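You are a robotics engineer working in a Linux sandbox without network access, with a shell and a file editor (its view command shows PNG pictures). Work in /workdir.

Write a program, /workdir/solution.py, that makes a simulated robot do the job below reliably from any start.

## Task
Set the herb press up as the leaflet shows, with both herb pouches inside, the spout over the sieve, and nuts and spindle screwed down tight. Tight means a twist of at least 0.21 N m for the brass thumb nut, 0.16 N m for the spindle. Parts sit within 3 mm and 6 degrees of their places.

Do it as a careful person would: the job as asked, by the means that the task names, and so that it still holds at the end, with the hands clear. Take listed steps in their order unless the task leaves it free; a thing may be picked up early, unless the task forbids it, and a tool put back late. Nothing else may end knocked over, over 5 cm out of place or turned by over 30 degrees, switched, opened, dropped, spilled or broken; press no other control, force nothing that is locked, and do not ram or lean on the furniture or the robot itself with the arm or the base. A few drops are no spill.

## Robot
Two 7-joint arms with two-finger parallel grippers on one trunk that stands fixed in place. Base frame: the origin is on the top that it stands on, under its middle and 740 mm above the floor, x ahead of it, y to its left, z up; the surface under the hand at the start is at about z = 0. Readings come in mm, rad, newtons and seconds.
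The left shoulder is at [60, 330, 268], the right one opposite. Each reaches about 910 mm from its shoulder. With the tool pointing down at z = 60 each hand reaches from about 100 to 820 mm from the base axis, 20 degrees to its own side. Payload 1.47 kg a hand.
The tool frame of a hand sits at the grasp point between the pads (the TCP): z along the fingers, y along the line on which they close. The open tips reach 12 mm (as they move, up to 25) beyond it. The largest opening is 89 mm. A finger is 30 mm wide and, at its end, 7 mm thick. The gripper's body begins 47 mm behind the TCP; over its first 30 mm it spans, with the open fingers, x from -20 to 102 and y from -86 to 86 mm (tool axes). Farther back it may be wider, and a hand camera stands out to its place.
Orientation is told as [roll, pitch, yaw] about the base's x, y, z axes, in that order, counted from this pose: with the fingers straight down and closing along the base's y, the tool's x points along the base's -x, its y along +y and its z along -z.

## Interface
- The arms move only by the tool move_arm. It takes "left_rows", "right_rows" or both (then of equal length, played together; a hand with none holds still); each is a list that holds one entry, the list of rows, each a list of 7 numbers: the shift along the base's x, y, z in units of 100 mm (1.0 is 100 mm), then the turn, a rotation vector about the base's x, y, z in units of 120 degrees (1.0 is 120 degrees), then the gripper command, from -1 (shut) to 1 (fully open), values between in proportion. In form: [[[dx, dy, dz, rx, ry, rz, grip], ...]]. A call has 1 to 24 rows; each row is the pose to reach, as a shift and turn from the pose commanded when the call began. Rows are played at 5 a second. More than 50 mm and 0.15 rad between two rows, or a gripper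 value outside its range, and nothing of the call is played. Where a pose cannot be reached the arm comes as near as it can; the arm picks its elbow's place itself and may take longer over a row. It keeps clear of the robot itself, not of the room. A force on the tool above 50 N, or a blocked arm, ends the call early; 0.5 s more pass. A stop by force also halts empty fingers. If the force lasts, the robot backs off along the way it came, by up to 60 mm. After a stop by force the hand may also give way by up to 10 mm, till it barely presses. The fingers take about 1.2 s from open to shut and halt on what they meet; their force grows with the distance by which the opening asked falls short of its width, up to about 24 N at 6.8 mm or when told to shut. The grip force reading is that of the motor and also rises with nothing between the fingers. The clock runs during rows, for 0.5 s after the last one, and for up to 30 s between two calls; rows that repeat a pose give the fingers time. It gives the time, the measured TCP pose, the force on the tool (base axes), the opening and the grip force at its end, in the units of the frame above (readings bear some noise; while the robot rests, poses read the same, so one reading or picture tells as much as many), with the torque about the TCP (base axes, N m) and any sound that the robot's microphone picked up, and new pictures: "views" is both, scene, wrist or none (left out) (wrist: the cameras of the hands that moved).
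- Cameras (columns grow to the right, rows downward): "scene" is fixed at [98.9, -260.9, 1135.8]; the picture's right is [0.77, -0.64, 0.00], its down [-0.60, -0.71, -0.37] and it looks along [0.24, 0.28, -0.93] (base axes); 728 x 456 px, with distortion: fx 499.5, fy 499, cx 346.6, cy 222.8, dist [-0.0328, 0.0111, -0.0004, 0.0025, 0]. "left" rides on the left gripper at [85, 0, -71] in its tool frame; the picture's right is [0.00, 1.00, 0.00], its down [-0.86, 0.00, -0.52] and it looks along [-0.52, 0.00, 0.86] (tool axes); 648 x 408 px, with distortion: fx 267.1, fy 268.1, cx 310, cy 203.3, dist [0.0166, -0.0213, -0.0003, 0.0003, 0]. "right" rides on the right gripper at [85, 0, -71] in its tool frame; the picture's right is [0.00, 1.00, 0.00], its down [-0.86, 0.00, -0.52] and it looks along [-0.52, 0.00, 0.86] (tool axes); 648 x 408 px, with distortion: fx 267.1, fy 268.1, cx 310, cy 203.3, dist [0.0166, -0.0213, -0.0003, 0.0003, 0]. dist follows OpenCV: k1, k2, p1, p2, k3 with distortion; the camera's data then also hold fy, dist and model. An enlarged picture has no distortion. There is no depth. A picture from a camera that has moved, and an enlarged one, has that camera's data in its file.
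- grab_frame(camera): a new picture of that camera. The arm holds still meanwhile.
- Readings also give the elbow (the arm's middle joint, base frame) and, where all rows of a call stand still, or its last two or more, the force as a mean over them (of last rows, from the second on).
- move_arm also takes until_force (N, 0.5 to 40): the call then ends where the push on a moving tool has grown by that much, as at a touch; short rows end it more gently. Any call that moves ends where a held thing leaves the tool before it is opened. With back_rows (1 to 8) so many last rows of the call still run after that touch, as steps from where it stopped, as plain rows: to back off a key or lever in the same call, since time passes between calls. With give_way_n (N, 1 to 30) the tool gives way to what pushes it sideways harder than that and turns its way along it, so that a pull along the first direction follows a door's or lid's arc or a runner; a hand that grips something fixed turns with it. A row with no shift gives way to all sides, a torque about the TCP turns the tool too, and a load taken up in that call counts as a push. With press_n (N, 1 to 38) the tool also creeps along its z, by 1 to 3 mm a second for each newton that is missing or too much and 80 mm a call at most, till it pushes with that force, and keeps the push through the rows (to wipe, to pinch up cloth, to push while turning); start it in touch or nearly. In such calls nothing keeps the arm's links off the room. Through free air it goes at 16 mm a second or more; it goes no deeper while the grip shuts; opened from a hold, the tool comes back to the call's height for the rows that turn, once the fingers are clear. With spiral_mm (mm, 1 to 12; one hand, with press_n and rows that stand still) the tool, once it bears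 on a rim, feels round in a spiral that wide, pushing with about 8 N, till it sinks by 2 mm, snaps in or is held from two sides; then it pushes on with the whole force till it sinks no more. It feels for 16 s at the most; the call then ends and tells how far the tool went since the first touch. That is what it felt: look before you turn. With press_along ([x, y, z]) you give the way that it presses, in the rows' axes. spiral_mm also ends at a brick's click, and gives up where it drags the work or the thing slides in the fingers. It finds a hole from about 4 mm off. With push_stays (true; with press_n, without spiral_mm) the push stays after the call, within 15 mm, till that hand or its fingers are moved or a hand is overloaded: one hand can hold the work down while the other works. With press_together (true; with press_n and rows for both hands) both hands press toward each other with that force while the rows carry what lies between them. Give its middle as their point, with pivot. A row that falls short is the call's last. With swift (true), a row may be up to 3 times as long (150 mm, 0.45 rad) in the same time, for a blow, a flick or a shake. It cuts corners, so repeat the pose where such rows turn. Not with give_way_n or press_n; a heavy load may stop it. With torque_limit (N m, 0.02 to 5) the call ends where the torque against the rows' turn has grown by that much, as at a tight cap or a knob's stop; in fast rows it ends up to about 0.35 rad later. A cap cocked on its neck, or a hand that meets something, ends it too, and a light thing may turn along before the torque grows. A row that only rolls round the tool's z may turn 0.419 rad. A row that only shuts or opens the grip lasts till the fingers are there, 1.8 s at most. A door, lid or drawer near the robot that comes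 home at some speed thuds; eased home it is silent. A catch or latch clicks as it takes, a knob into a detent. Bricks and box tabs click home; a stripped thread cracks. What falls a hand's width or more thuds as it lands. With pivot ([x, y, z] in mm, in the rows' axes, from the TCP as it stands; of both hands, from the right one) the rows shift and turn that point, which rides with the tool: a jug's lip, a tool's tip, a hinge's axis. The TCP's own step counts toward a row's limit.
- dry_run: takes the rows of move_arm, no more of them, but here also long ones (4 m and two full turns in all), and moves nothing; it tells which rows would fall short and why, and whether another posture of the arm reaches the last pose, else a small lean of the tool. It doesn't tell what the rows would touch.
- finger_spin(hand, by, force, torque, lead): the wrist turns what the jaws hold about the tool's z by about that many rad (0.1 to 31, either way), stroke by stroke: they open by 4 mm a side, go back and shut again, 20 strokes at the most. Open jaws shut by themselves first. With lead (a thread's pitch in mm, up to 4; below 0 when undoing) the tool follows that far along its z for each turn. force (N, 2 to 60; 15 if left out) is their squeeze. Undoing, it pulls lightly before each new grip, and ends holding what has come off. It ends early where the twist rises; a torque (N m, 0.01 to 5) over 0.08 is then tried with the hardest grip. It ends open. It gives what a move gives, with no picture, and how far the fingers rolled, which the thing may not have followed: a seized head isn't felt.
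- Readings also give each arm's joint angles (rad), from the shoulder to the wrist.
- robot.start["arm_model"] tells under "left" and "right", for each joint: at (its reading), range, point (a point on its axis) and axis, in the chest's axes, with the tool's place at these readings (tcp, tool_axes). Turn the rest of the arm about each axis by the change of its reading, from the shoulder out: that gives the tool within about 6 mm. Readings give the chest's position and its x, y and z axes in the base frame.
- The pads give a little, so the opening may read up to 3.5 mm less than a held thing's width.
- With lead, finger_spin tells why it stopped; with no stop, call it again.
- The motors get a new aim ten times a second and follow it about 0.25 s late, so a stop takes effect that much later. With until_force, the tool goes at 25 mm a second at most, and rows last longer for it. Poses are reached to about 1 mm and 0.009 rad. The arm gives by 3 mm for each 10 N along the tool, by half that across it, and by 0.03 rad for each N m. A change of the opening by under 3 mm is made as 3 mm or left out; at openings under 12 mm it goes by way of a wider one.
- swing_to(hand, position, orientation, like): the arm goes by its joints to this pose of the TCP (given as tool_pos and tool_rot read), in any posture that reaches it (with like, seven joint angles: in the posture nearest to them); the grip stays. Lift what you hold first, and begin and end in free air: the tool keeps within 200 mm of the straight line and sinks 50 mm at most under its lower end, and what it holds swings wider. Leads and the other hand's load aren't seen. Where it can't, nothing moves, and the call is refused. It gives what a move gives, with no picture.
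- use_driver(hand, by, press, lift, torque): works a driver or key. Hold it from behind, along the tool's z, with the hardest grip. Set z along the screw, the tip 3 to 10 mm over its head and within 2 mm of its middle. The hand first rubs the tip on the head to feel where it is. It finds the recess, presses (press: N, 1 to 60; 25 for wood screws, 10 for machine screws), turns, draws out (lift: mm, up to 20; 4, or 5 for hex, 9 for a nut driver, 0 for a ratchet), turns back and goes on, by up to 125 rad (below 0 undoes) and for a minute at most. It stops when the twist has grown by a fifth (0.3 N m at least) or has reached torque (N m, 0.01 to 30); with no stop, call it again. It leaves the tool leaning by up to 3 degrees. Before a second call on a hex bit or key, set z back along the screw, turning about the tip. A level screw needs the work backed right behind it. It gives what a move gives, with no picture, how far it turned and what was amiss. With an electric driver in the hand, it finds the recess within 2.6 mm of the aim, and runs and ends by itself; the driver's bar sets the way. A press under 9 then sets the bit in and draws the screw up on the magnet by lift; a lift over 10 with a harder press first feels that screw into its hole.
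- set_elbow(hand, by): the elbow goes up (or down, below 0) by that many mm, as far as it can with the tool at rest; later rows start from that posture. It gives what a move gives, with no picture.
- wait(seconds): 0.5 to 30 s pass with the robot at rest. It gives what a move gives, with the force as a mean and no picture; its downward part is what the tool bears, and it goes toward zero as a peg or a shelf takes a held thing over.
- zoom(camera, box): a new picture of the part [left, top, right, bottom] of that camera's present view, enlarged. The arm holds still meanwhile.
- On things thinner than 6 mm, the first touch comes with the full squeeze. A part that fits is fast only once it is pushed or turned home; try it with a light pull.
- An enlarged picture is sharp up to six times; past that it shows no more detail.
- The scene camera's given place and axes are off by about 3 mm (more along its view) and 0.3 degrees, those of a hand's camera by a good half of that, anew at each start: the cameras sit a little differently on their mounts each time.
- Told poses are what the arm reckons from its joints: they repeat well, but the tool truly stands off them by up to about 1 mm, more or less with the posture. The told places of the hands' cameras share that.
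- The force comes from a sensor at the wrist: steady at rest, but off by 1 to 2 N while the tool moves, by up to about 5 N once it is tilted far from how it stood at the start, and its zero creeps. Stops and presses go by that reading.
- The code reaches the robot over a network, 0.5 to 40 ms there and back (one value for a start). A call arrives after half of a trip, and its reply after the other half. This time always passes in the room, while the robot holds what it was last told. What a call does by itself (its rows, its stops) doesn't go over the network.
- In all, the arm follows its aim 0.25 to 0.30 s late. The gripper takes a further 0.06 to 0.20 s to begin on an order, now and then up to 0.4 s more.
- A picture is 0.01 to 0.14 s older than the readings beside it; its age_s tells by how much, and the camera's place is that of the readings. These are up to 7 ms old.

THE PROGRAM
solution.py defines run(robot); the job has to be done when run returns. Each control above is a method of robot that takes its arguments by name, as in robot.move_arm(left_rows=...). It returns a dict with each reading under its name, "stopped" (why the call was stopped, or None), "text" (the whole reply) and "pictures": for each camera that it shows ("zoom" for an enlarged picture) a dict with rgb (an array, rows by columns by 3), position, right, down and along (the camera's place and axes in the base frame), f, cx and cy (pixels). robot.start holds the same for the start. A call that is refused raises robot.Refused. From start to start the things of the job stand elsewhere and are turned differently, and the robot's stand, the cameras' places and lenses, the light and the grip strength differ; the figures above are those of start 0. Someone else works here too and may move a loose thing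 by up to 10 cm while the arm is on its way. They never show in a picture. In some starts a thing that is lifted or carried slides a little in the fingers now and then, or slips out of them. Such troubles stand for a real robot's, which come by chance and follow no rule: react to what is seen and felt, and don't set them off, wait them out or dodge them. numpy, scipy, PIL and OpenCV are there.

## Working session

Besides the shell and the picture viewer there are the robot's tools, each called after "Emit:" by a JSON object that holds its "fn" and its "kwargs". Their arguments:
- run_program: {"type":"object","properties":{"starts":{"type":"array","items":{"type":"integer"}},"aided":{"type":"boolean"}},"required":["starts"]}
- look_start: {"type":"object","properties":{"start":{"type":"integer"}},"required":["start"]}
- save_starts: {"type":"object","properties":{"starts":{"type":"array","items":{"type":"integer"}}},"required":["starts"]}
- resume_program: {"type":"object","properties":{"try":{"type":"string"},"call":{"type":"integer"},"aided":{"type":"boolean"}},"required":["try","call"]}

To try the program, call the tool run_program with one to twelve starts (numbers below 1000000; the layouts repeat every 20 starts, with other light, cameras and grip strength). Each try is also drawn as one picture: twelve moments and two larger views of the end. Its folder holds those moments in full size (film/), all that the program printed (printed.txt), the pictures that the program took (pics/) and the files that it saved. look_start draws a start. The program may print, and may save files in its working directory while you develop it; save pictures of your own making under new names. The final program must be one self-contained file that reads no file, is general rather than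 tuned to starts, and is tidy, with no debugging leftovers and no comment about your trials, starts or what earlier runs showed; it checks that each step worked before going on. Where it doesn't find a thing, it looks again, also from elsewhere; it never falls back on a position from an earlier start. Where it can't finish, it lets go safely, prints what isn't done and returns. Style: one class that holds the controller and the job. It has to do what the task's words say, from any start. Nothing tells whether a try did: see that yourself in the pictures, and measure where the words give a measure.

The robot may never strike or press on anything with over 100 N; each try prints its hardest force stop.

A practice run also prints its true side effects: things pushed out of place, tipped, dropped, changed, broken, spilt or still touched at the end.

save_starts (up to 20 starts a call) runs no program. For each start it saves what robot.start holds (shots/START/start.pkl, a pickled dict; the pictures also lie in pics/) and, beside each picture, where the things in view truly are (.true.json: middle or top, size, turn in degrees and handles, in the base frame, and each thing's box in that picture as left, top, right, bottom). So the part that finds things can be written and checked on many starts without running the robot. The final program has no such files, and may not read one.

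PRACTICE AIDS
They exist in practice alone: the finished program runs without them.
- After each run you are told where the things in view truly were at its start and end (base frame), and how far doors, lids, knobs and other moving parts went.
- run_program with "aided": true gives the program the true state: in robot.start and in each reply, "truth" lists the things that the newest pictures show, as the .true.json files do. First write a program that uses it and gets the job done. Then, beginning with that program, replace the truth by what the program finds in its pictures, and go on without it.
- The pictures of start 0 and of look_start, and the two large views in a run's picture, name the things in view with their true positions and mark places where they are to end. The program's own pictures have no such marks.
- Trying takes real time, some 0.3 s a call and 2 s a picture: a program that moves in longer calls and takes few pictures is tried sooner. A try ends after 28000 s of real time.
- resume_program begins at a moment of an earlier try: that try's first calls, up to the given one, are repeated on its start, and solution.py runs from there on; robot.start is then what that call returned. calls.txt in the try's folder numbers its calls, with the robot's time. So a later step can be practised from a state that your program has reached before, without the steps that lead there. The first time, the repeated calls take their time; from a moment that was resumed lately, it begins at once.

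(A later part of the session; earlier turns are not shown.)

```bash
cd /workdir; cat src/14_steps.py src/30_survey.py
```

```text
def at(x, y, z, yaw=0.0):
    return pose(yawed(yaw), (x, y, z))


def twists(count):
    return [at(0, 0, 0, 2 * np.pi * k / count) for k in range(count)]


# How parts are held: the width between the fingers, how far over the part's foot their tips stay, by how much
# they open to let go, and in how many ways round its axis the part is the same to them.
HOLDS = {kind: Rec(width=width, tip=tip, release=release, twists=twists(count))
         for kind, (width, tip, release, count) in {
             "beaker": (44, 17, 11, 18), "sieve": (46.8, 10.5, 11, 18), "pan": (5, 11.2, 11, 1),
             "disc": (49, 4, 4.5, 18), "sleeve": (58, 38, 11, 18), "pouch": (46.2, 9, 11, 18),
             "plunger": (22, 19, 11, 18), "crossbar": (28, 2.5, 11, 2), "nut": (29.4, 4.5, 11, 18),
             "spindle": (46, 71, 14, 6)}.items()}


# Where a part can be gripped when it does not stand: heights on its axis, each with the part's width there.
WAISTS = {"beaker": ((18, 44), (9, 44), (27, 44)), "sieve": ((15, 46.8), (11.5, 46.8)), "disc": ((4.5, 49), (1, 49), (7, 49)),
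          "sleeve": ((31, 58), (45, 58), (17, 58)), "pouch": ((10, 46.2),), "plunger": ((25, 22), (31, 22), (4, 50)),
          "nut": ((10.5, 29.4), (7.5, 29.4), (13.5, 29.4)), "spindle": ((79, 50), (49, 11))}


def upright_grasps(kind, tilts=(0.0,)):
    """Grasps on a part that stands upright, with the tool leaning by the tilts about the closing line."""
    hold, grasps = HOLDS[kind], []
    if kind == "pan":
        spots = [at(0, 0, 0, a) @ at(0, side, 0) for a in np.arange(0, 6.2, np.pi / 8) for side in (44, -44)]
        spots = [spot for spot in spots if spot[0, 3] < 30]
    else:
        spots = [at(0, 0, 0, np.pi / 2 if kind == "crossbar" else 0)]
    for spot, tilt in itertools.product(spots, tilts):
        corner = 0 if kind == "pan" else np.clip(45 * tilt, -9, 9)     # leaning fingers grip near their lower corner
        edge = pose(turn([0, tilt, 0]), (hold.tip + (15 - abs(corner)) * abs(np.sin(tilt))) * UP)
        tool = spot @ edge @ pose(DOWNWARD, (-corner, 0, tip_reach(hold.width)))
        grasps.append(Rec(tool=tool, width=hold.width, cost=6 * abs(tilt)))
    return grasps


def slant_grasp(height, width, slant, cost, depth=10.0, corner=0.0):
    """A grasp across a round part, the fingers pointing by the slant away from its foot.

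    That height of the part's axis lies so deep between the pads, and so far from their middle toward a corner.
    """
    tool = pose(turn([0, slant, 0]), height * UP) @ pose(DOWNWARD, (0, 0, 0)) @ at(-corner, 0, depth - tip_reach(width))
    return Rec(tool=tool, width=width, cost=cost)


# The lying spindle is stood up by its knob's rim. Where the rim has no room beside it, it is pinched by its faces.
KNOB_GRASPS = [slant_grasp(*WAISTS["spindle"][0], side * slant, rank + 2 * (side > 0))
               for rank, slant in enumerate((0.8, 1.0, 0.6, 1.2)) for side in (1, -1)]
KNOB_PINCHES = [Rec(tool=at(0, 0, 79, roll) @ pose(turn([0, -np.pi / 2, 0]), (9 + tip_reach(15), 0, 0)) @ at(0, 0, 0, side),
                    width=15, cost=1.5 + abs(roll)) for roll in (0, 0.3, -0.3) for side in (np.pi / 2, -np.pi / 2)]


@functools.cache
def turning_grasps(kind):
    """All slanting grasps that leave a part free of the hand's body; the less firm, the higher their cost."""
    grasps = []
    for (rank, (height, width)), (depth, corner) in itertools.product(
            enumerate(WAISTS[kind]), ((10, 0), (8, 7), (8, -7), (5, 10), (5, -10))):
        for slant in np.radians(np.arange(-170, 180, 10)):
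            top_heavy = kind == "spindle" and rank > 0
            grasp = slant_grasp(height, width, slant, 0.5 * rank + 0.02 * corner ** 2 + 7 * top_heavy, depth, corner)
            points = apply(grasp.tool, np.vstack(hand_points(round(width + 6))))
            if min(distance_to(solid, points).min() for solid in SHAPES[kind].solids) > 2:
                grasps.append(grasp)
    return grasps + (KNOB_PINCHES if kind == "spindle" else [])


def grasps_between(kind, place, rest):
    """For each width of the part, the best grasps with which it can be taken as it lies and laid down in that rest."""
    ends = [[end @ twist for twist in twists_of(kind, end)[:2]] for end in (place, rest)]

    def cost(grasp):
        tools = [[way @ grasp.tool for way in end] for end in ends]
        return grasp.cost + sum(min([(np.pi - lean(tool)) ** 2 for tool in end if from_above(tool, grasp.width)],
                                    default=np.inf) for end in tools)

    grasps = sorted((grasp for grasp in turning_grasps(kind) if cost(grasp) < np.inf), key=cost)
    return [[grasp for grasp in grasps if grasp.width == width][:10] for width in dict.fromkeys(g.width for g in grasps)]


def landings(kind):
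    """The ways to lay a part down, the nearest to its usual one first. From a lean it settles upright."""
    shape = SHAPES[kind]
    if kind == "spindle":
        return shape.rests[:1]
    leans = ((0.3, 4), (1.2, 20)) if kind == "disc" else ((0.3, 4),)
    return (shape.rests[:1] + [shifted(tipped(shape.bounds, shape.middle, tilt), gap * UP) for tilt, gap in leans]
            + [shifted(rest, 4 * UP) for rest in shape.rests[1:]])


def from_above(tool, width):
    """Whether the hand at this pose points down rather than sideways and stays off the bench."""
    heights = [points @ tool[2, :3] + tool[2, 3] for points in hand_points(round(width))]
    return lean(tool) > 1.9 and min(map(np.min, heights[:4])) > 1 and min(map(np.min, heights[4:])) > 4


def twists_of(kind, place):
    """The turns about its axis in which a part can be gripped: a lying one only with the fingers side by side."""
    if abs(place[2, 2]) > 0.98:
        return HOLDS[kind].twists
    return [at(0, 0, 0, np.arctan2(place[2, 1], place[2, 0]) + half) for half in (0, np.pi)]


def make_step(seat, mouth, slack, support, ways=18, drop=0.0, aside=0.0, base="frame", thread=None):
    """Where a part goes, from the base, in so many ways round its axis.

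    Its foot meets the support at the height of the mouth. It is let go drop over its seat, or up to slack higher.
    While its seat is sighted it waits aside by so much.
    """
    return Rec(seat=seat, seats=[seat @ twist for twist in twists(ways)], depth=mouth - seat[2, 3] - drop,
               slack=slack, support=support, drop=drop, aside=aside, base=base, thread=thread)


# A thread's pitch, the twist to tighten it with, and from what height over its seat the part may begin to bear.
NUT_THREAD = Rec(pitch=1.25, torque=0.28, bears=0.8)
SPINDLE_THREAD = Rec(pitch=4.0, torque=0.23, bears=3.0)

# Sideways shifts with which a part is tried on its seat.
PECKS = np.array([np.zeros(3)] + [yawed(k * np.pi / 3)[0] for k in (0, 3, 1, 4, 2, 5)])
HOVER = 24.0
STEPS = {
    "beaker": make_step(at(BEAKER_X, 0, 14.5), 18, 1.8, "frame", aside=-15),
    "sieve": make_step(at(BEAKER_X, 0, 41), 50.5, 3, "beaker", aside=-15),
    "pan": make_step(at(0, 0, 65.2, np.pi), 69, 2.2, "frame", ways=1),
    "disc": make_step(at(0, 0, 69.2), 75.5, 1.8, "pan", drop=2.6),
    "sleeve": make_step(at(0, 0, 69.5), 78.5, 3, "disc"),
    "pouch 1": make_step(at(0, 0, 78.6), 131.5, 2, "sleeve", drop=47),
    "pouch 2": make_step(at(0, 0, 98.6), 131.5, 2, "sleeve", drop=27),
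    "plunger": make_step(at(0, 0, 118.6), 131.5, 5, "sleeve"),
    "crossbar": make_step(at(0, 0, 165), 190, 2.5, "frame", ways=2, aside=45),
    "nut 1": make_step(at(0, -POST_Y, 181), 190, 3, "frame", drop=7, thread=NUT_THREAD),
    "nut 2": make_step(at(0, POST_Y, 181), 190, 3, "frame", drop=7, thread=NUT_THREAD),
    "spindle": make_step(at(0, 0, 156), 183, 6, "crossbar", drop=21, thread=SPINDLE_THREAD),
}
INTO_HOLE = make_step(at(0, 0, 4), 30, 8, "block", base="block")



    # ------------------------------------------------------------------ looking

    def note(self, name, place):
        self.places[name], self.last_seen[name] = place, apply(place, SHAPES[kind_of(name)].middle)
        self.solids[name] = placed(place, SHAPES[kind_of(name)].solids)

    def forget(self, name):
        self.places.pop(name, None)
        self.solids.pop(name, None)
        self.propped.discard(name)

    def screens(self, *but):
        """All known solids but those of the named things."""
        return [solid for name, solids in self.solids.items() if name not in but for solid in solids]

    def learn_seat(self, hand, camera):
        """A camera's told place is its seat on the tool plus a steady offset from the tool's reading: tell them apart."""
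        lens, tool = self.lens[hand], self.tool(hand)
        lens.rows = np.vstack([lens.rows, np.hstack([tool[:3, :3], np.eye(3), (camera - tool)[:3, 3:]])])
        lens.seat[:3, 3], lens.offset = np.linalg.lstsq(lens.rows[:, :6], lens.rows[:, 6], rcond=None)[0].reshape(2, 3)

    def snap(self, hand, window):
        """A shot of that window of the hand camera's view."""
        picture = self.call("zoom", camera=hand, box=[round(float(v)) for v in window])["pictures"]["zoom"]
        shot = make_shot(picture, self.mount[hand])
        self.learn_seat(hand, shot.told)
        shot.hand, shot.tool = hand, shot.told @ np.linalg.inv(self.lens[hand].seat)
        shot.screens = placed(shot.tool, hand_solids(self.opening(hand))[:-2])
        self.keep("snap", shot, picture)
        return shot

    def look(self, hand, points, margin=14):
        """A shot that is filled by the points, with a margin in mm."""
        lens = self.lens[hand]
        view = Rec(camera=self.tool(hand) @ lens.seat, focal=lens.focal, centre=lens.centre)
        pixels = project(view, (points[:, None] + margin * np.vstack([np.eye(3), -np.eye(3)])).reshape(-1, 3))
        low, high = pixels.min(0).clip(0, lens.size), pixels.max(0).clip(0, lens.size)
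        finest = lens.focal / np.linalg.norm(points.mean(0) - view.camera[:3, 3]) / 3.5     # 3.5 pixels a mm
        size = lens.size * np.clip(((high - low) / lens.size).max(), min(max(finest, 0.25), 1), 1)
        corner = ((low + high - size) / 2).clip(0, lens.size - size)
        return self.snap(hand, [*corner, *(corner + size)])

    def overview(self, hand, y, near, jitter=0.0):
        """Two wide shots from high above, of the bench near the robot or of its far part."""
        x, z, pitch = (320, 350, 0.55) if near else (360, 380, 0.0)
        origin = np.array([x, y, z]) + jitter * self.rng.uniform(-1, 1, 3) * [1, 1, 0]
        routes = [[pose(yawed(a) @ turn([0, pitch, 0]) @ DOWNWARD, origin)] for a in np.linspace(-0.45, 0.45, 7)]
        self.solids["anything"] = [box((100, 700), (-700, 700), (0, 165))]
        options = self.rate(hand, routes, self.opening(hand), alone=True)
        try:
            require(options, "no posture")
            self.go(hand, options[0].joints)
        except RuntimeError:
            return []
        finally:
            del self.solids["anything"]
        width, height = self.lens[hand].size
        return [self.snap(hand, [left * width, 0, (left + 0.57) * width, 0.64 * height]) for left in (0, 0.43)]

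    def overviews(self, jitter=0.0):
        sides = {"right": -230, "left": self.places["frame"][1, 3] + 270}
        return [shot for near in (False, True) for hand in sides for shot in self.overview(hand, sides[hand], near, jitter)]

    def find(self, shots, names, least=0.5, lost=None, around=None):
        """Find the named things in the shots, the surest first. Gives the names that are still missing.

        Things of the lost kind may have tumbled; around a given spot, they may also lie on other things.
        """
        for name in names:
            self.forget(name)
        screens = self.screens() + [cylinder(68, (0, 90), *chain.points[0, :2]) for chain in self.chains.values()]
        bench = grid((380, 720, 0), 3) + [380, 40, 0]
        block = bench[distance_to(self.solids["block"][0], bench) < 1] if "block" in self.solids else bench[:0]
        for solid in screens:
            bench = bench[distance_to(solid, bench + 5 * UP) > 7]
        found = [sighting for kind in dict.fromkeys(map(kind_of, names))
                 for rests, spots in ((SHAPES[kind].rests[:None if kind == lost else 1], bench), (SHAPES[kind].perches, block))
                 for rest in rests for shot in shots for sighting in sightings(shot, kind, rest, spots, screens)]
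        if around is not None and lost != "crossbar" and all(sighting.score < 0.7 for sighting in found):
            found += propped_sightings(shots[-1], lost, around * [1, 1, 0],
                                       [(SHAPES[kind_of(name)], place) for name, place in self.places.items()])
            self.trace("   propped", [(apply(f.place, SHAPES[f.kind].middle).round(), round(np.degrees(lean(f.place))), round(float(f.score), 2), f.propped) for f in sorted(found, key=lambda f: -f.score)[:3]])
        missing = list(names)
        while found := [s for s in found if s.score > least and s.kind in map(kind_of, missing)]:
            best = max(found, key=lambda sighting: sighting.score)
            name = next(name for name in missing if kind_of(name) == best.kind)
            self.note(name, best.place)
            if best.propped:
                self.propped.add(name)
            self.trace("found", name, self.last_seen[name], round(np.degrees(lean(best.place))), round(best.score, 2))
            missing.remove(name)
            found = [s for s in found if s is not best and not overlaps(s, best.kind, best.place)]
        return missing

    def find_fixture(self, shots, kind):
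        """Find the leaflet or the block, which stand to the right of the press. False if no shot shows it."""
        shape, screens, results = SHAPES[kind], self.screens(kind), []
        guess = apply(self.places["frame"], FIXTURES[kind].near)
        for shot in shots:
            if in_view(shot, guess[None]).all():
                place = search(shot, shape, [pose(yawed(a), guess) for a in np.arange(-0.14, 0.15, 0.02)],
                               FIXTURES[kind].reach, 3, screens)
                place = fit([shot], shape, place, (4, 4, 0.5, 0.002, 0.002, 0.03), screens)
                score, share = judge(shot, shape, place, screens)
                results.append((score * min(1, 2 * share), place))
        score, place = max(results, key=lambda result: result[0], default=(0, None))
        if score > 0.5:
            self.trace("found", kind, place[:3, 3], round(score, 2))
            self.note(kind, place)
        return score > 0.5

    def calibrate(self, hand):
        """Learn the camera's seat on the hand from shots of the frame with the wrist rolled three ways."""
        frame, shape, screens = self.places["frame"], SHAPES["frame"], self.screens("frame")
        routes = [[frame @ pose(yawed(a) @ DOWNWARD, (-15, 0, 250))] for a in np.arange(0, 6.2, 0.8)]
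        options = self.rate(hand, routes, self.opening(hand), alone=True)
        require(options, f"the {hand} arm cannot reach the press")
        joints, shots = options[0].joints[0].copy(), []
        for roll in np.array([2.1, 0, -2.1]) * np.copysign(1, self.joints(hand)[6]):
            joints[6] = roll
            self.go(hand, joints[None])
            shots.append(self.look(hand, apply(frame, shape.bounds[shape.bounds[:, 2] < 70]), 4))
        guesses = [shifted(frame, z * UP) for z in np.arange(-9, 10, 1.5)]
        seen = [fit([shot], shape, search(shot, shape, guesses, (12, 12, 0), 1.5, screens),
                    (3, 3, 3, 0.01, 0.01, 0.02), screens) for shot in shots]
        rates = np.vstack([np.hstack([np.eye(3)[:, :2], -shot.camera[:3, :3]]) for shot in shots])
        x, y, *offset = np.linalg.lstsq(rates, np.concatenate([place[:3, 3] for place in seen]), rcond=None)[0]
        frame = pose(yawed(np.mean([heading(place) for place in seen])), (x, y, 0))
        for shot in shots:
            shot.camera = shot.camera @ pose(np.eye(3), offset)
        for _ in range(2):
            frame = fit(shots, shape, frame, (3, 3, 0.2, 0.002, 0.002, 0.01), screens, (2, 2, 2, 0.005, 0.005, 0.005))
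        scores = [judge(shot, shape, frame, screens)[0] for shot in shots]
        self.trace("calibrated", hand, frame[:3, 3], turn_between(np.eye(3), frame[:3, :3]) * 57.3, np.round(scores, 2))
        [self.keep("calib", shot, [("frame", frame)]) for shot in shots]
        require(np.mean(scores) > 0.6, f"the {hand} camera does not make out the frame")
        self.mount[hand] = np.linalg.inv(shots[0].told) @ shots[0].camera
        self.trace("mount", self.mount[hand][:3, 3], turn_between(np.eye(3), self.mount[hand][:3, :3]) * 57.3)
        self.note("frame", pose(yawed(heading(frame)), frame[:3, 3] * [1, 1, 0]))

    def survey(self):
        """Find the press and what stands round it, calibrate both cameras on it, and find the parts."""
        shots = []
        self.solids["room"] = [box((-2000, 2000), (480, 1200), (0, 2000))]
        for hand, y in (("right", -230), ("right", -60), ("left", 200)):
            shots += self.overview(hand, y, near=False)
            if not self.find(shots[-2:], ["frame"], 0.55):
                break
        require("frame" in self.places, "the press frame was not found")
        self.solids["room"] = placed(self.places["frame"], ROOM)
        shots += self.overview("right", -230, near=True)
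        for near in (False, True):
            shots += self.overview("left", self.places["frame"][1, 3] + 270, near)
        for kind in FIXTURES:
            found = self.find_fixture(shots, kind) or self.find_fixture(self.overviews(60), kind)
            require(found, f"the {kind} was not found")
        for hand in HANDS:
            self.persist(self.calibrate, hand)
        for shot in shots:
            shot.camera = shot.told @ self.mount[shot.hand]
        self.find_fixture(shots, "block")
        if self.find(shots, list(STEPS)):
            self.find(shots + self.overviews(70), list(STEPS))
```

```bash
cd /workdir; cat src/20_arm.py
```

```text
class HerbPress:
    """Assembles the herb press with whichever arm suits each step."""

    def __init__(self, robot):
        self.robot = robot
        self.reading = robot.start
        self.chains = {hand: self.zero_chain(hand) for hand in HANDS}
        self.grip = {hand: 1.0 for hand in HANDS}
        self.mount = {hand: np.eye(4) for hand in HANDS}
        self.load = {hand: None for hand in HANDS}
        self.aim = {hand: self.tool(hand) for hand in HANDS}
        self.lens = {hand: Rec(seat=np.linalg.inv(self.tool(hand)) @ camera_pose(picture), focal=picture["f"],
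                               centre=np.array([picture["cx"], picture["cy"]]),
                               size=np.array(picture["rgb"].shape[1::-1]), offset=np.zeros(3), rows=0.6 * np.eye(7)[3:6])
                     for hand, picture in robot.start["pictures"].items() if hand in HANDS}
        self.places = {}
        self.last_seen = {}
        self.in_press = []
        self.off_centre = set()
        self.propped = set()
        self.blocked = []
        self.held = None
        self.solids = {"mast": [cylinder(48, (0, 90), x=-5), box((-110, 78), (-26, 26), (70, 125)),
                                cylinder(24, (0, 640), frame=pose(turn([0, -0.253, 0]), [-6, 0, 110])),
                                box((-210, -50), (-90, 90), (690, 900))]}
        self.rng = np.random.default_rng(0)

    # ------------------------------------------------------------------ arm model

    def zero_chain(self, hand):
        """The arm's joint axes, tool and covering balls with all joints at zero."""
        model = self.robot.start["arm_model"][hand]
        points = np.array(model["point"], float) + self.robot.start["chest position"]
        axes = np.array(model["axis"], float)
        axes /= np.linalg.norm(axes, axis=1, keepdims=True)
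        tool = pose(Rotation.from_matrix(np.array(model["tool_axes"]).T).as_matrix(),
                    np.add(model["tcp"], self.robot.start["chest position"]))
        for i, angle in enumerate(model["at"]):
            back = turn(-angle * axes[i])
            undo = pose(back, points[i] - back @ points[i])
            points[i:], axes[i:], tool = apply(undo, points[i:]), axes[i:] @ back.T, undo @ tool
        mirror = [1, -1 if hand == "left" else 1, 1]
        return Rec(points=points, axes=axes, tool=tool, limits=np.array(model["range"], float),
                   balls=points[0] + ARM_BALLS[:, 1:4] * mirror, sense=np.sign(axes[6] @ tool[:3, 2]))

    def links(self, hand, joints):
        """For each row of joint angles the poses of base and links; the last one is the tool's."""
        chain = self.chains[hand]
        poses = np.tile(np.eye(4), (len(joints), 9, 1, 1))
        for i in range(7):
            step = np.tile(np.eye(4), (len(joints), 1, 1))
            step[:, :3, :3] = turn(joints[:, i:i + 1] * chain.axes[i])
            step[:, :3, 3] = chain.points[i] - step[:, :3, :3] @ chain.points[i]
            poses[:, i + 1] = poses[:, i] @ step
        poses[:, 8] = poses[:, 7] @ chain.tool
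        return poses

    def solve(self, hand, targets, seeds, keep_swivel=True):
        """Joint angles for tool poses, and which of them are reached well inside the joints' ranges."""
        chain, joints = self.chains[hand], np.array(seeds, float)
        for _ in range(30):
            poses = self.links(hand, joints)
            error = np.hstack([(targets[:, :3, 3] - poses[:, 8, :3, 3]) / 300,
                               turn_between(poses[:, 8, :3, :3], targets[:, :3, :3])])
            reached = np.abs(error).max(1) < 3e-4
            if reached.all():
                break
            axes = np.einsum("nkij,kj->nki", poses[:, :7, :3, :3], chain.axes)
            points = np.einsum("nkij,kj->nki", poses[:, :7, :3, :3], chain.points) + poses[:, :7, :3, 3]
            rates = np.concatenate([np.cross(axes, poses[:, 8:, :3, 3] - points) / 300, axes], 2)
            if keep_swivel:
                rates[:, 2] = 0
            normal = np.swapaxes(rates, 1, 2) @ rates + 1e-3 * np.eye(6)
            step = (rates @ np.linalg.solve(normal, error[..., None]))[..., 0]
            joints += step / np.maximum(1, np.abs(step).max(1, keepdims=True) / 0.5)
        joints = (joints + np.pi) % (2 * np.pi) - np.pi
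        inside = ((joints > chain.limits[:, 0] + 0.07) & (joints < chain.limits[:, 1] - 0.07)).all(1)
        return joints, reached & inside & (joints[:, 3] > 0.62)

    def postures(self, hand, targets, swivels):
        """Elbow-up postures for each tool pose and each angle of the upper arm's roll joint."""
        chain = self.chains[hand]
        targets = np.repeat(targets, len(swivels), 0)
        wrist = targets[:, :3, 3] - 247 * targets[:, :3, 2] - chain.points[0]
        bearing = np.arctan2(wrist[:, 1], wrist[:, 0])
        heading = np.arctan2(-targets[:, 0, 1], targets[:, 1, 1])
        seeds = np.tile([0, -0.2, 0, 2.0, 0, 1.3, 0], (len(targets), 1))
        seeds[:, 2] = np.tile(swivels, len(targets) // len(swivels))
        seeds[:, 0] = bearing * chain.axes[0, 2] - seeds[:, 2]
        seeds[:, 6] = (bearing - heading) * chain.axes[0, 2] - np.pi
        return self.solve(hand, targets, seeds)

    def ball_centres(self, hand, poses):
        links = poses[:, ARM_BALLS[:, 0].astype(int)]
        return np.einsum("nkij,kj->nki", links[..., :3, :3], self.chains[hand].balls) + links[..., :3, 3]

    def outline(self, hand, joints):
        """Centres and radii of balls that cover arm and hand, for each row of joint angles."""
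        poses = self.links(hand, joints)
        centres = HAND_BALLS[:, :3] @ np.swapaxes(poses[:, 8, :3, :3], 1, 2) + poses[:, 8:, :3, 3]
        return (np.concatenate([self.ball_centres(hand, poses), centres], 1),
                np.concatenate([ARM_BALLS[:, 4], HAND_BALLS[:, 3]]))

    def cloud(self, tools, opening, load):
        """Points all over hand and load for each tool pose; those of the finger ends come first."""
        local = np.vstack(hand_points(round(opening)) + [surface_points(solid, 14) for solid in load or []])
        return local @ np.swapaxes(tools[:, :3, :3], 1, 2) + tools[:, None, :3, 3]

    def clearance(self, hand, joints, opening, load=None, ignore=(), alone=False):
        """For each row of joint angles, how far arm, hand and load stay from all that is known.

        With alone, only the other arm's column and shoulder count, for the rest of it can make way.
        """
        if len(joints) > 200:
            return np.concatenate([self.clearance(hand, part, opening, load, ignore, alone)
                                   for part in np.array_split(joints, len(joints) // 200 + 1)])
        poses = self.links(hand, joints)
        balls, radii = self.ball_centres(hand, poses), ARM_BALLS[:, 4] + ARM_MARGIN
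        points = self.cloud(poses[:, 8], opening, load)
        first = sum(map(len, hand_points(round(opening))[:4])) if "bench" in ignore else 0
        least = np.minimum((balls[:, 4:, 2] - radii[4:]).min(1), points[:, first:, 2].min(1))
        for name, solids in self.solids.items():
            for solid in solids if name not in ignore else []:
                least = np.minimum(least, (distance_to(solid, balls[:, 4:]) - radii[4:]).min(1))
                near = distance_to(solid, poses[:, 8, :3, 3]) < 230
                least[near] = np.minimum(least[near], distance_to(solid, points[near]).min(1))
        if alone:
            centres, sizes = self.chains[OTHER[hand]].points[0] + PARKED_BALLS[:, :3], PARKED_BALLS[:, 3]
        else:
            (centres,), sizes = self.outline(OTHER[hand], self.joints(OTHER[hand])[None])
        return np.min([least, ball_gap(points[:, ::4], 0, balls[:, :9], radii[:9]),
                       ball_gap(balls[:, 17:], radii[17:], balls[:, :7], ARM_BALLS[:7, 4]),
                       ball_gap(balls, radii, centres, sizes + ARM_MARGIN),
                       ball_gap(points[:, ::4], 0, centres, sizes + ARM_MARGIN)], axis=0)

    def rate(self, hand, routes, opening, load=None, ignore=(), alone=False):
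        """The best posture for each route (a row of tool poses): its joints all along, its clearance and its cost."""
        routes, count = np.array(routes), len(SWIVELS)
        joints, valid = self.postures(hand, routes[:, 0], SWIVELS)
        index, track = np.nonzero(valid)[0] // count, joints[valid][:, None]
        for step in range(1, routes.shape[1]):
            if len(index):
                joints, valid = self.solve(hand, routes[index, step], track[:, -1], keep_swivel=False)
                index, track = index[valid], np.concatenate([track, joints[:, None]], 1)[valid]
        if not len(index):
            return []
        gaps = self.clearance(hand, track.reshape(-1, 7), opening, load, ignore, alone).reshape(len(index), -1)
        costs = (np.maximum(0, 1 - gaps / 22) ** 2).max(1) * 12 + (np.maximum(0, 1 - gaps / 45) ** 2).mean(1) * 2
        costs += 0.3 * np.abs(track[:, 0, 2]) + 0.12 * np.abs(track[:, 0] - self.joints(hand)).sum(1)
        spare = np.minimum(track - self.chains[hand].limits[:, 0], self.chains[hand].limits[:, 1] - track)
        costs += 4 * np.maximum(0, 1 - spare / 0.25).max((1, 2))
        costs += self.rng.uniform(0, 0.3, len(costs))
        best = [min(np.nonzero(index == i)[0], key=costs.__getitem__) for i in np.unique(index)]
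        options = [Rec(hand=hand, index=index[i], route=routes[index[i]], joints=track[i], gap=gaps[i].min(),
                       cost=costs[i]) for i in best]
        return sorted((option for option in options if option.gap > 2), key=lambda option: option.cost)

    # ------------------------------------------------------------------ motion

    def call(self, name, **arguments):
        try:
            reply = getattr(self.robot, name)(**arguments)
        except self.robot.Refused as refusal:
            raise RuntimeError(f"{name} was refused: {refusal}") from refusal
        self.trace("  call", name, reply) if reply.get("stopped") else None
        if "t" in reply and "left_tool_pos" in reply:
            self.reading = reply
        return reply

    def joints(self, hand):
        return np.array(self.reading[hand + "_joint angles"], float)

    def tool(self, hand):
        axes = Rotation.from_euler("xyz", self.reading[hand + "_tool_rot"]).as_matrix() @ DOWNWARD
        return pose(axes, self.reading[hand + "_tool_pos"])

    def opening(self, hand):
        return self.reading[hand + "_grip_width"]

    def force(self, hand):
        return np.array(self.reading[hand + "_ft_force"], float)

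    def play(self, hand, steps, **options):
        """Play (shift, rotation vector) steps with the present grip. False if something stopped them."""
        rows = [[*map(float, np.divide(shift, 100)), *map(float, np.divide(spin, 2 * np.pi / 3)), self.grip[hand]]
                for shift, spin in steps]
        stopped = self.call("move_arm", **{hand + "_rows": [rows]}, **options)["stopped"]
        shift, spin = steps[-1]
        aim = pose(turn(spin) @ self.aim[hand][:3, :3], self.aim[hand][:3, 3] + shift)
        astray = np.linalg.norm(aim[:3, 3] - self.tool(hand)[:3, 3]) > 6
        self.aim[hand] = self.tool(hand) if stopped or astray or "press_n" in options else aim
        return not stopped

    def nudge(self, hand, shift, spin=(0, 0, 0), step=25.0, swing=0.12, **options):
        """Move the tool along a straight line, by step mm and swing rad a row if the call has rows enough."""
        shift, spin = np.asarray(shift, float), np.asarray(spin, float)
        count = int(np.ceil(np.clip(max(np.linalg.norm(shift) / step, np.linalg.norm(spin) / swing), 1, 23)))
        shares = [(k + 1) / count for k in range(count)] + [1.0]
        return self.play(hand, [(shift * share, spin * share) for share in shares], **options)

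    def wrist(self, hand):
        """How far the wrist has rolled about the tool's z, in the sense that tightens."""
        return self.joints(hand)[6] * self.chains[hand].sense

    def roll(self, hand, angle, pitch=0.0, **options):
        """Roll the tool about its z, following a thread of that pitch. False if something stopped it."""
        half = self.aim[hand][:3, 2] * angle / 2
        return all(self.nudge(hand, half * pitch / (2 * np.pi), half, swing=0.36, **options) for _ in range(2))

    def glide(self, hand, target, **options):
        """Move the tool straight to a pose that its camera has given. False if it does not get there."""
        aim = shifted(self.aim[hand], self.lens[hand].offset)
        return (self.nudge(hand, target[:3, 3] - aim[:3, 3], turn_between(aim[:3, :3], target[:3, :3]), **options)
                and np.linalg.norm((self.tool(hand) - target)[:3, 3]) < 5)

    def set_opening(self, hand, opening):
        self.grip[hand] = float(np.clip(2 * opening / FULL_OPENING - 1, -1, 1))
        self.nudge(hand, (0, 0, 0))

    def lifted(self, hand, postures, height, unfold=0.0):
        """The postures with the tool brought up to at least that height, where the arm can do so.

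        A folded arm also reaches out, by that share of the rise.
        """
        tools = self.links(hand, postures)[:, 8]
        outward = (tools[:, :3, 3] - self.chains[hand].points[0]) * [1, 1, 0]
        outward *= unfold * (postures[:, 3:4] > 2.5) / np.linalg.norm(outward, axis=1, keepdims=True)
        tools[:, :3, 3] += np.maximum(0, height - tools[:, 2, 3:]) * (UP + outward)
        joints, valid = self.solve(hand, tools, postures)
        return np.where(valid[:, None], joints, postures)

    def find_way(self, hand, goal):
        """Joint-space waypoints to the goal: straight, else over the top, else by a detour."""
        start, opening, load = self.joints(hand), self.opening(hand), self.load[hand]

        def measure(joints):
            """Clearance, height of the lowest point over the travel floor, and where the hand is, seen from above."""
            lowest = self.cloud(self.links(hand, joints)[:, 8], opening, load)[..., 2].min(1)
            return (self.clearance(hand, joints, opening, load), lowest - TRAVEL_FLOOR,
                    self.outline(hand, joints)[0][:, -len(HAND_BALLS):, :2])

        def clear(margin, *stops):
            """Whether the way keeps the margin. Near tight ends it need only widen as the hand moves aside."""
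            for first, last in zip(stops, stops[1:]):
                gaps, heights, spots = measure(np.linspace(first, last, int(np.abs(last - first).max() / 0.035) + 2))
                aside = np.linalg.norm(spots[:, None] - end_spots, axis=3).max(2)
                needed = np.maximum(end_gaps + 0.15 * aside, np.minimum(end_gaps + aside, 5)).min(1) - 2
                if (gaps < np.minimum(needed, margin)).any() or \
                        (heights < np.minimum((end_heights + aside).min(1) - 2, 18)).any():
                    return False
            return True

        end_gaps, end_heights, end_spots = measure(np.array([start, goal]))
        require(end_gaps[1] > 0, f"the {hand} arm has no room where it is to go")
        if clear(18, start, goal):
            return [goal]
        limits = self.chains[hand].limits
        for margin, detours in ((18, 0), (18, 40), (10, 0), (6, 120)):
            for unfold, height in itertools.product((0, 1.2), (140, 190, 240, 290, 350, 420)):
                first, last = self.lifted(hand, np.array([start, goal]), height, unfold)
                if not clear(margin, last, goal):
                    continue
                if load and not detours:        # a load stays low for as long as it can
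                    vias = start + np.outer((0.7, 0.5, 0.3), last - start)
                    low = self.links(hand, vias)[:, 8]
                    low[:, 2, 3] = self.tool(hand)[2, 3]
                    vias, valid = self.solve(hand, low, vias)
                    for via in vias[valid]:
                        if clear(margin, start, via, last):
                            return [via, last, goal]
                if not clear(margin, start, first):
                    continue
                if not detours and clear(margin, first, last):
                    return [first, last, goal]
                vias = (first + last) / 2 + self.rng.normal(size=(detours + 1, 7)) * [.4, .4, .4, .4, .2, .3, .6]
                vias = np.clip(vias, limits[:, 0] + 0.12, limits[:, 1] - 0.12)
                vias = vias[self.clearance(hand, vias, opening, load) > margin]
                for via in sorted(vias, key=lambda q: np.abs(2 * q - first - last).sum())[:detours // 8]:
                    if clear(margin, first, via, last):
                        return [first, via, last, goal]
        raise RuntimeError(f"the {hand} arm finds no clear way")

    def carry(self, hand, joints):
        """Follow the way to a near posture at a gentle pace, so that a load that slips is not flung."""
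        def steps(count):
            tools = self.links(hand, np.linspace(self.joints(hand), joints, count + 1))[:, 8]
            return np.stack([(tools - self.aim[hand])[:, :3, 3], turn_between(self.aim[hand][:3, :3], tools[:, :3, :3])], 1)

        count = int(np.ceil((np.linalg.norm(np.diff(steps(20), axis=0), axis=2) * 20 / [24, 0.13]).max()))
        if count > 18:
            self.carry(hand, (self.joints(hand) + joints) / 2)
            return self.carry(hand, joints)
        require(self.play(hand, steps(count)[1:]), f"the {hand} arm was stopped on its way")

    def travel(self, hand, goal):
        """Swing to a posture along a checked way."""
        for waypoint in self.find_way(hand, goal):
            start = self.joints(hand)
            change = np.abs(waypoint - start)
            count = int(np.ceil(max(change[:6].max() / 0.7, change[6] / 2.0))) if change.max() > 0.01 else 0
            for k in range(count):
                joints = start + (waypoint - start) * (k + 1) / count
                if self.load[hand]:
                    self.carry(hand, joints)
                    if np.abs(self.joints(hand) - joints).max() < 0.08:
                        continue
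                tool = self.links(hand, joints[None])[0, 8]
                angles = Rotation.from_matrix(tool[:3, :3] @ DOWNWARD).as_euler("xyz")
                stopped = self.call("swing_to", hand=hand, position=tool[:3, 3].tolist(),
                                    orientation=angles.tolist(), like=joints.tolist())["stopped"]
                self.aim[hand] = self.tool(hand) if stopped else tool
                require(not stopped, f"the {hand} arm was stopped on its way")

    def make_way(self, hand, postures):
        """Park the other arm clear of the hand's way through these postures, unless it is clear already."""
        other, stops = OTHER[hand], np.vstack([self.joints(hand), postures])
        way = np.vstack([np.linspace(start, end, 6) for route in (stops, self.lifted(hand, stops, 290))
                         for start, end in zip(route, route[1:])])
        centres, radii = self.outline(hand, way)
        swivel, tilt, bearing, bend = self.rng.uniform((-1.4, -0.8, -1.6, 0.9), (1.4, 0.4, 1.0, 2.4), (500, 4)).T
        now = self.joints(other)
        joints = np.column_stack([bearing - swivel, tilt, swivel, bend, 0 * tilt, np.pi - tilt - bend, now[6] + 0 * tilt])
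        joints = np.vstack([now, joints[self.clearance(other, joints, self.opening(other)) > 22]])
        balls, sizes = self.outline(other, joints)
        gaps = np.min([ball_gap(balls[:, 4:], sizes[4:], some, radii) for some in centres], axis=0)
        costs = 12 * np.abs(joints - now).sum(1) - np.minimum(gaps, 110) + 0.3 * np.maximum(0, 300 - balls[:, -2, 2])
        for i in np.argsort(costs)[:8] if gaps[0] < 70 else ():
            try:
                return self.travel(other, joints[i])
            except RuntimeError:
                continue

    def go(self, hand, postures):
        """Clear the way for all the postures and swing to the first."""
        self.make_way(hand, postures)
        self.travel(hand, postures[0])
```

```bash
cd /workdir; cat src/40_sight.py
```

```text
    # ------------------------------------------------------------------ close looks

    def sight(self, shot, name, guesses, reach, spread, screens, pivot=None):
        """The place of a thing that the shot shows near one of the guesses, and how well it shows there."""
        shape = SHAPES[kind_of(name)]
        if name == "pan":       # only its small lugs and spout tell how it is turned
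            guesses = [guess @ at(0, 0, 0, a) for guess in guesses for a in np.arange(-0.14, 0.15, 0.02)]
        place = search(shot, shape, guesses, (reach, reach, 0), reach / 7, screens)
        spread = (*spread[:5], spread[5] if shape.turns or abs(place[2, 2]) < 0.98 else 1e-4)
        place = fit([shot], shape, place, spread, screens, pivot=pivot)
        self.keep("sight", shot, [(name, place)])
        return place, judge(shot, shape, place, screens)[0]

    def sight_base(self, shot, base, screens):
        """Where the shot shows the frame or the block. What is in the press is noted as moving with the frame."""
        known = self.places[base]
        seen, score = self.sight(shot, base, [known], 3.5 if base == "frame" else 7, (1.5, 1.5, 0.7, 0.002, 0.002, 0.01),
                                 screens + self.screens(base))
        self.trace("  ", base, seen[:3, 3] - known[:3, 3], round(score, 2))
        if score < 0.5:
            return known
        moved = at(*seen[:2, 3], 0, heading(seen)) @ np.linalg.inv(known)
        for name in [base] + (self.in_press if base == "frame" else []):
            self.note(name, moved @ self.places[name])
        return seen

    def sight_part(self, shot, name):
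        """Where the shot shows a loose part that was known before, or None."""
        known, screens = self.places[name], self.screens(name)
        if name in self.propped:
            place, score = self.sight(shot, name, [known @ raised(z) for z in (0, -2, 2)], 7, (2, 2, 2, 0.06, 0.06, 0.06), screens)
        elif lean(known) > 0.2:
            tilt, reach = (0.1, 14) if name == "spindle" else (0.01, 7)
            guesses = swivelled(SHAPES[kind_of(name)], known, np.arange(-0.12, 0.13, 0.03))
            place, score = self.sight(shot, name, guesses, reach, (3, 3, 1.5, tilt, tilt, 0.1), screens)
            if name == "spindle" and lean(known) < 2:
                knob, bearing = apply(place, SHAPES[name].middle), np.arctan2(-place[1, 2], -place[0, 2])
                guesses = [at(*knob[:2], 0, bearing + yaw) @ rest
                           for yaw in np.arange(-0.14, 0.15, 0.02) for rest in SHAPES["threaded"].rests]
                place, score = self.sight(shot, "threaded", guesses, 4.9, (1, 1, 0.7, 0.02, 0.02, 0.02), screens)
        elif name == "spindle":
            hole = apply(self.sight_base(shot, "block", []), 17 * UP)
            guesses = [at(*hole[:2], 4, heading(known) + a) for a in np.arange(-0.5, 0.55, 0.1)]
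            place = search(shot, SHAPES[name], guesses, (8, 8, 0), 1, screens)
            slant = turn(np.cross(UP, place[:3, 3] - hole) / 66)
            guess = pose(slant, hole - slant @ hole) @ at(*hole[:2], 4, heading(place))
            place, score = self.sight(shot, name, [guess], 0.7, (0.4, 0.4, 0.7, 0.05, 0.05, 0.1), screens, hole)
        else:
            tilt = 0.05 if lean(known) > 0.03 else 0.003
            place, score = self.sight(shot, name, [known], 8.4, (3, 3, 1, tilt, tilt, 0.06), screens)
        self.trace("   seen", place[:3, 3], place[:3, 3] - known[:3, 3], round(lean(place), 3), round(score, 2))
        return place if score > 0.4 else None

    def sight_load(self, shot):
        """Where the shot shows the held part: as it was gripped, unless it has slid or swung in the fingers."""
        held, spread = self.held, (1.5, 1.5, 1.2, 0.03, 0.03, 0.03)
        kind = "threaded" if held.name == "spindle" and abs(held.place[2, 2]) < 0.95 else kind_of(held.name)
        rolls = np.arange(-0.5, 0.55, 0.1) if held.name == "spindle" else [0]
        place, score = self.sight(shot, kind, [shot.tool @ held.place @ at(0, 0, 0, a) for a in rolls], 2.1, spread, [])
        pads = shot.tool @ raised(12)
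        swung = [shifted(pads @ pose(turn([0, swing, 0]), (0, 0, 0)) @ np.linalg.inv(pads) @ place, -4 * UP)
                 for swing in np.arange(-0.3, 0.31, 0.015 if kind == "threaded" else 0.05)]
        slid = search(shot, SHAPES[kind], swung, (8, 0, 8), 0.8, axes=pads[:3, :3])
        other, other_score = self.sight(shot, kind, [slid], 0.7, spread, [])
        self.trace("   alternative", round(score, 2), round(other_score, 2), (other - place)[:3, 3]) if other_score > score + 0.03 else None
        if other_score > score + 0.1:
            place, score = other, other_score
        change = np.linalg.inv(shot.tool) @ place
        self.trace("   load", change[:3, 3] - held.place[:3, 3], turn_between(held.place[:3, :3], change[:3, :3]) * 57.3, round(score, 2))
        require(score > 0.42, "it does not show in the fingers")
        held.place = change
        self.load[held.hand] = placed(change, SHAPES[kind_of(held.name)].solids)
        return place

    def seat_of(self, name):
        """A part's place in the press, centred on the part that takes it."""
        step = STEPS[name]
        seat = self.places["frame"] @ step.seat
        if step.support in self.in_press:
            seat[:2, 3] = self.places[step.support][:2, 3]
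        return seat

    def sight_pouch(self, shot, name, seat):
        """Note a pouch where the plain top within its rim shows in the sleeve. False if none lies that high."""
        rim, inner, top = (edges[:, in_view(shot, edges[0], self.screens(name))] for edges in
                           (apply(seat, ring(radius, z)) for radius, z in ((22.2, 18), (20, 18), (18, 20))))
        if min(len(edges[0]) for edges in (rim, inner, top)) < 10 or \
                (sample(shot.colour, project(shot, top[:1]))[0, :, 2] > 0.14).mean() < 0.85:
            return False
        shifts = grid((3.6, 3.6, 0), 0.3)
        shifts = shifts[np.linalg.norm(shifts, axis=1) < 3.6]
        rough = sample(shot.areas[1], project(shot, inner[0] + shifts[:, None])).mean(1)
        self.note(name, shifted(self.seat_of(name), shifts[(edge_score(shot, rim, shifts, 0.2) - 1.5 * rough).argmax()]))
        self.trace("   seated", name, (self.places[name] - self.places["frame"])[:2, 3])
        return True

    def sight_seated(self, hand, name, heights=(0,), reach=2.8, spread=(1.5, 1.5, 0.4, 0.02, 0.02, 0.05)):
        """Look for a part at these heights over its seat and note it there. False if it does not show."""
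        shape = SHAPES[kind_of(name)]
        self.note(name, self.seat_of(name))
        shot = self.look(hand, np.vstack([apply(self.places[name] @ raised(z), shape.bounds) for z in heights]
                                         + [apply(self.places["frame"], ring(50, 65)[0])]), 8)
        error = raised(self.sight_base(shot, "frame", [])[2, 3])
        seat, screens = error @ self.seat_of(name), self.screens(name)
        if kind_of(name) == "pouch":
            return self.sight_pouch(shot, name, seat)
        rolls = np.arange(0, 1, 0.13) if name == "spindle" else [0]
        seen, score = self.sight(shot, name, [seat @ at(0, 0, z, a) for z in heights for a in rolls], reach, spread, screens)
        self.note(name, np.linalg.inv(error) @ seen)
        self.trace("   seated", name, self.off_seat(name)[:3, 3], turn_between(np.eye(3), self.off_seat(name)[:3, :3]) * 57.3, round(score, 2))
        return score > 0.42

    def sight_screwed(self, hand, name):
        """How high a part stands over its seat on its thread."""
        heights = np.arange(-4 * STEPS[name].thread.bears, STEPS[name].drop + 6, 1.5)
        for attempt in range(3):
            hand = self.hover_seat(name) if attempt else hand
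            if self.sight_seated(hand, name, heights, 0.7, (0.4, 0.4, 2, 0.02, 0.02, 0.1)):
                return self.off_seat(name)[2, 3]
        return None

    def off_seat(self, name):
        return np.linalg.inv(self.places["frame"] @ STEPS[name].seat) @ self.places[name]

    def hover(self, spot, heights):
        """Bring whichever hand suits to where its camera sees a spot from above. Gives that hand."""
        routes = [[at(*spot[:2], z, a) @ pose(turn([0, tilt, 0]) @ DOWNWARD, (back * (spot[2] - z), 0, 0))]
                  for a in np.arange(0, 6.2, 0.5) for z in heights for tilt, back in ((0, 0), (0.3, 0), (0, 0.3))]
        options = [option for hand in HANDS for option in self.rate(hand, routes, FULL_OPENING, alone=True)[:1]]
        require(options, "no arm reaches over it")
        option = min(options, key=lambda option: option.cost)
        self.go(option.hand, option.joints)
        if self.opening(option.hand) < 40:
            self.set_opening(option.hand, 70)
        return option.hand

    def hover_seat(self, name):
        seat = self.seat_of(name)[:3, 3]
        return self.hover(seat + self.rng.uniform(-25, 25, 3), (max(seat[2] + 130, 240),))

    def find_below(self, name, spot, least, aside=0.0):
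        """Look for a part, however it lies, from over a spot or from so far aside. False if it does not show."""
        kind, before = kind_of(name), self.places.get(name)
        try:
            shape, hand = SHAPES[kind], self.hover(spot * [1, 1, 0] + aside * yawed(self.rng.uniform(0, 7))[0], (240, 290, 330))
        except RuntimeError:
            return before is not None
        wide = self.look(hand, spot[None] * [1, 1, 0], 150)
        if self.find([wide], [name], least - 0.08, kind, spot):
            return False
        close = self.look(hand, self.last_seen[name][None], 65)
        if self.find([wide, close], [name], least, kind, self.last_seen[name]):
            return False
        place = self.places[name]
        if shape.marks is not None and abs(place[2, 2]) > 0.8:
            plain, marked = sorted((place, turned_over(shape, place)), key=lambda face: apply(face, shape.marks)[0, :, 2].mean())
            score = edge_score(close, apply(marked, shape.marks), grid((2.5, 2.5, 0), 0.5)).max()
            self.trace("   marks", round(score, 2))
            self.note(name, marked if score > 0.4 else plain)
        elif kind == "disc" and before is not None and place[:3, 2] @ before[:3, 2] < 0:
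            self.note(name, turned_over(shape, place))      # on its edge, its outline does not tell the faces apart
        return True

    def look_for(self, name):
        """Find a part again: by turns from over the spot where it was, and all over the bench."""
        spot, loose = self.last_seen.get(name), [other for other in STEPS if other not in self.in_press]
        for aside, least in ((0, 0.55), (90, 0.55), (110, 0.5), (110, 0.43)):
            if spot is not None and self.find_below(name, spot, least, aside):
                return
            self.find(self.overviews(0.7 * aside), loose, lost=kind_of(name))
            if name in self.places and self.find_below(name, self.last_seen[name], least):
                return
        raise RuntimeError(f"the {name} was not found")
```

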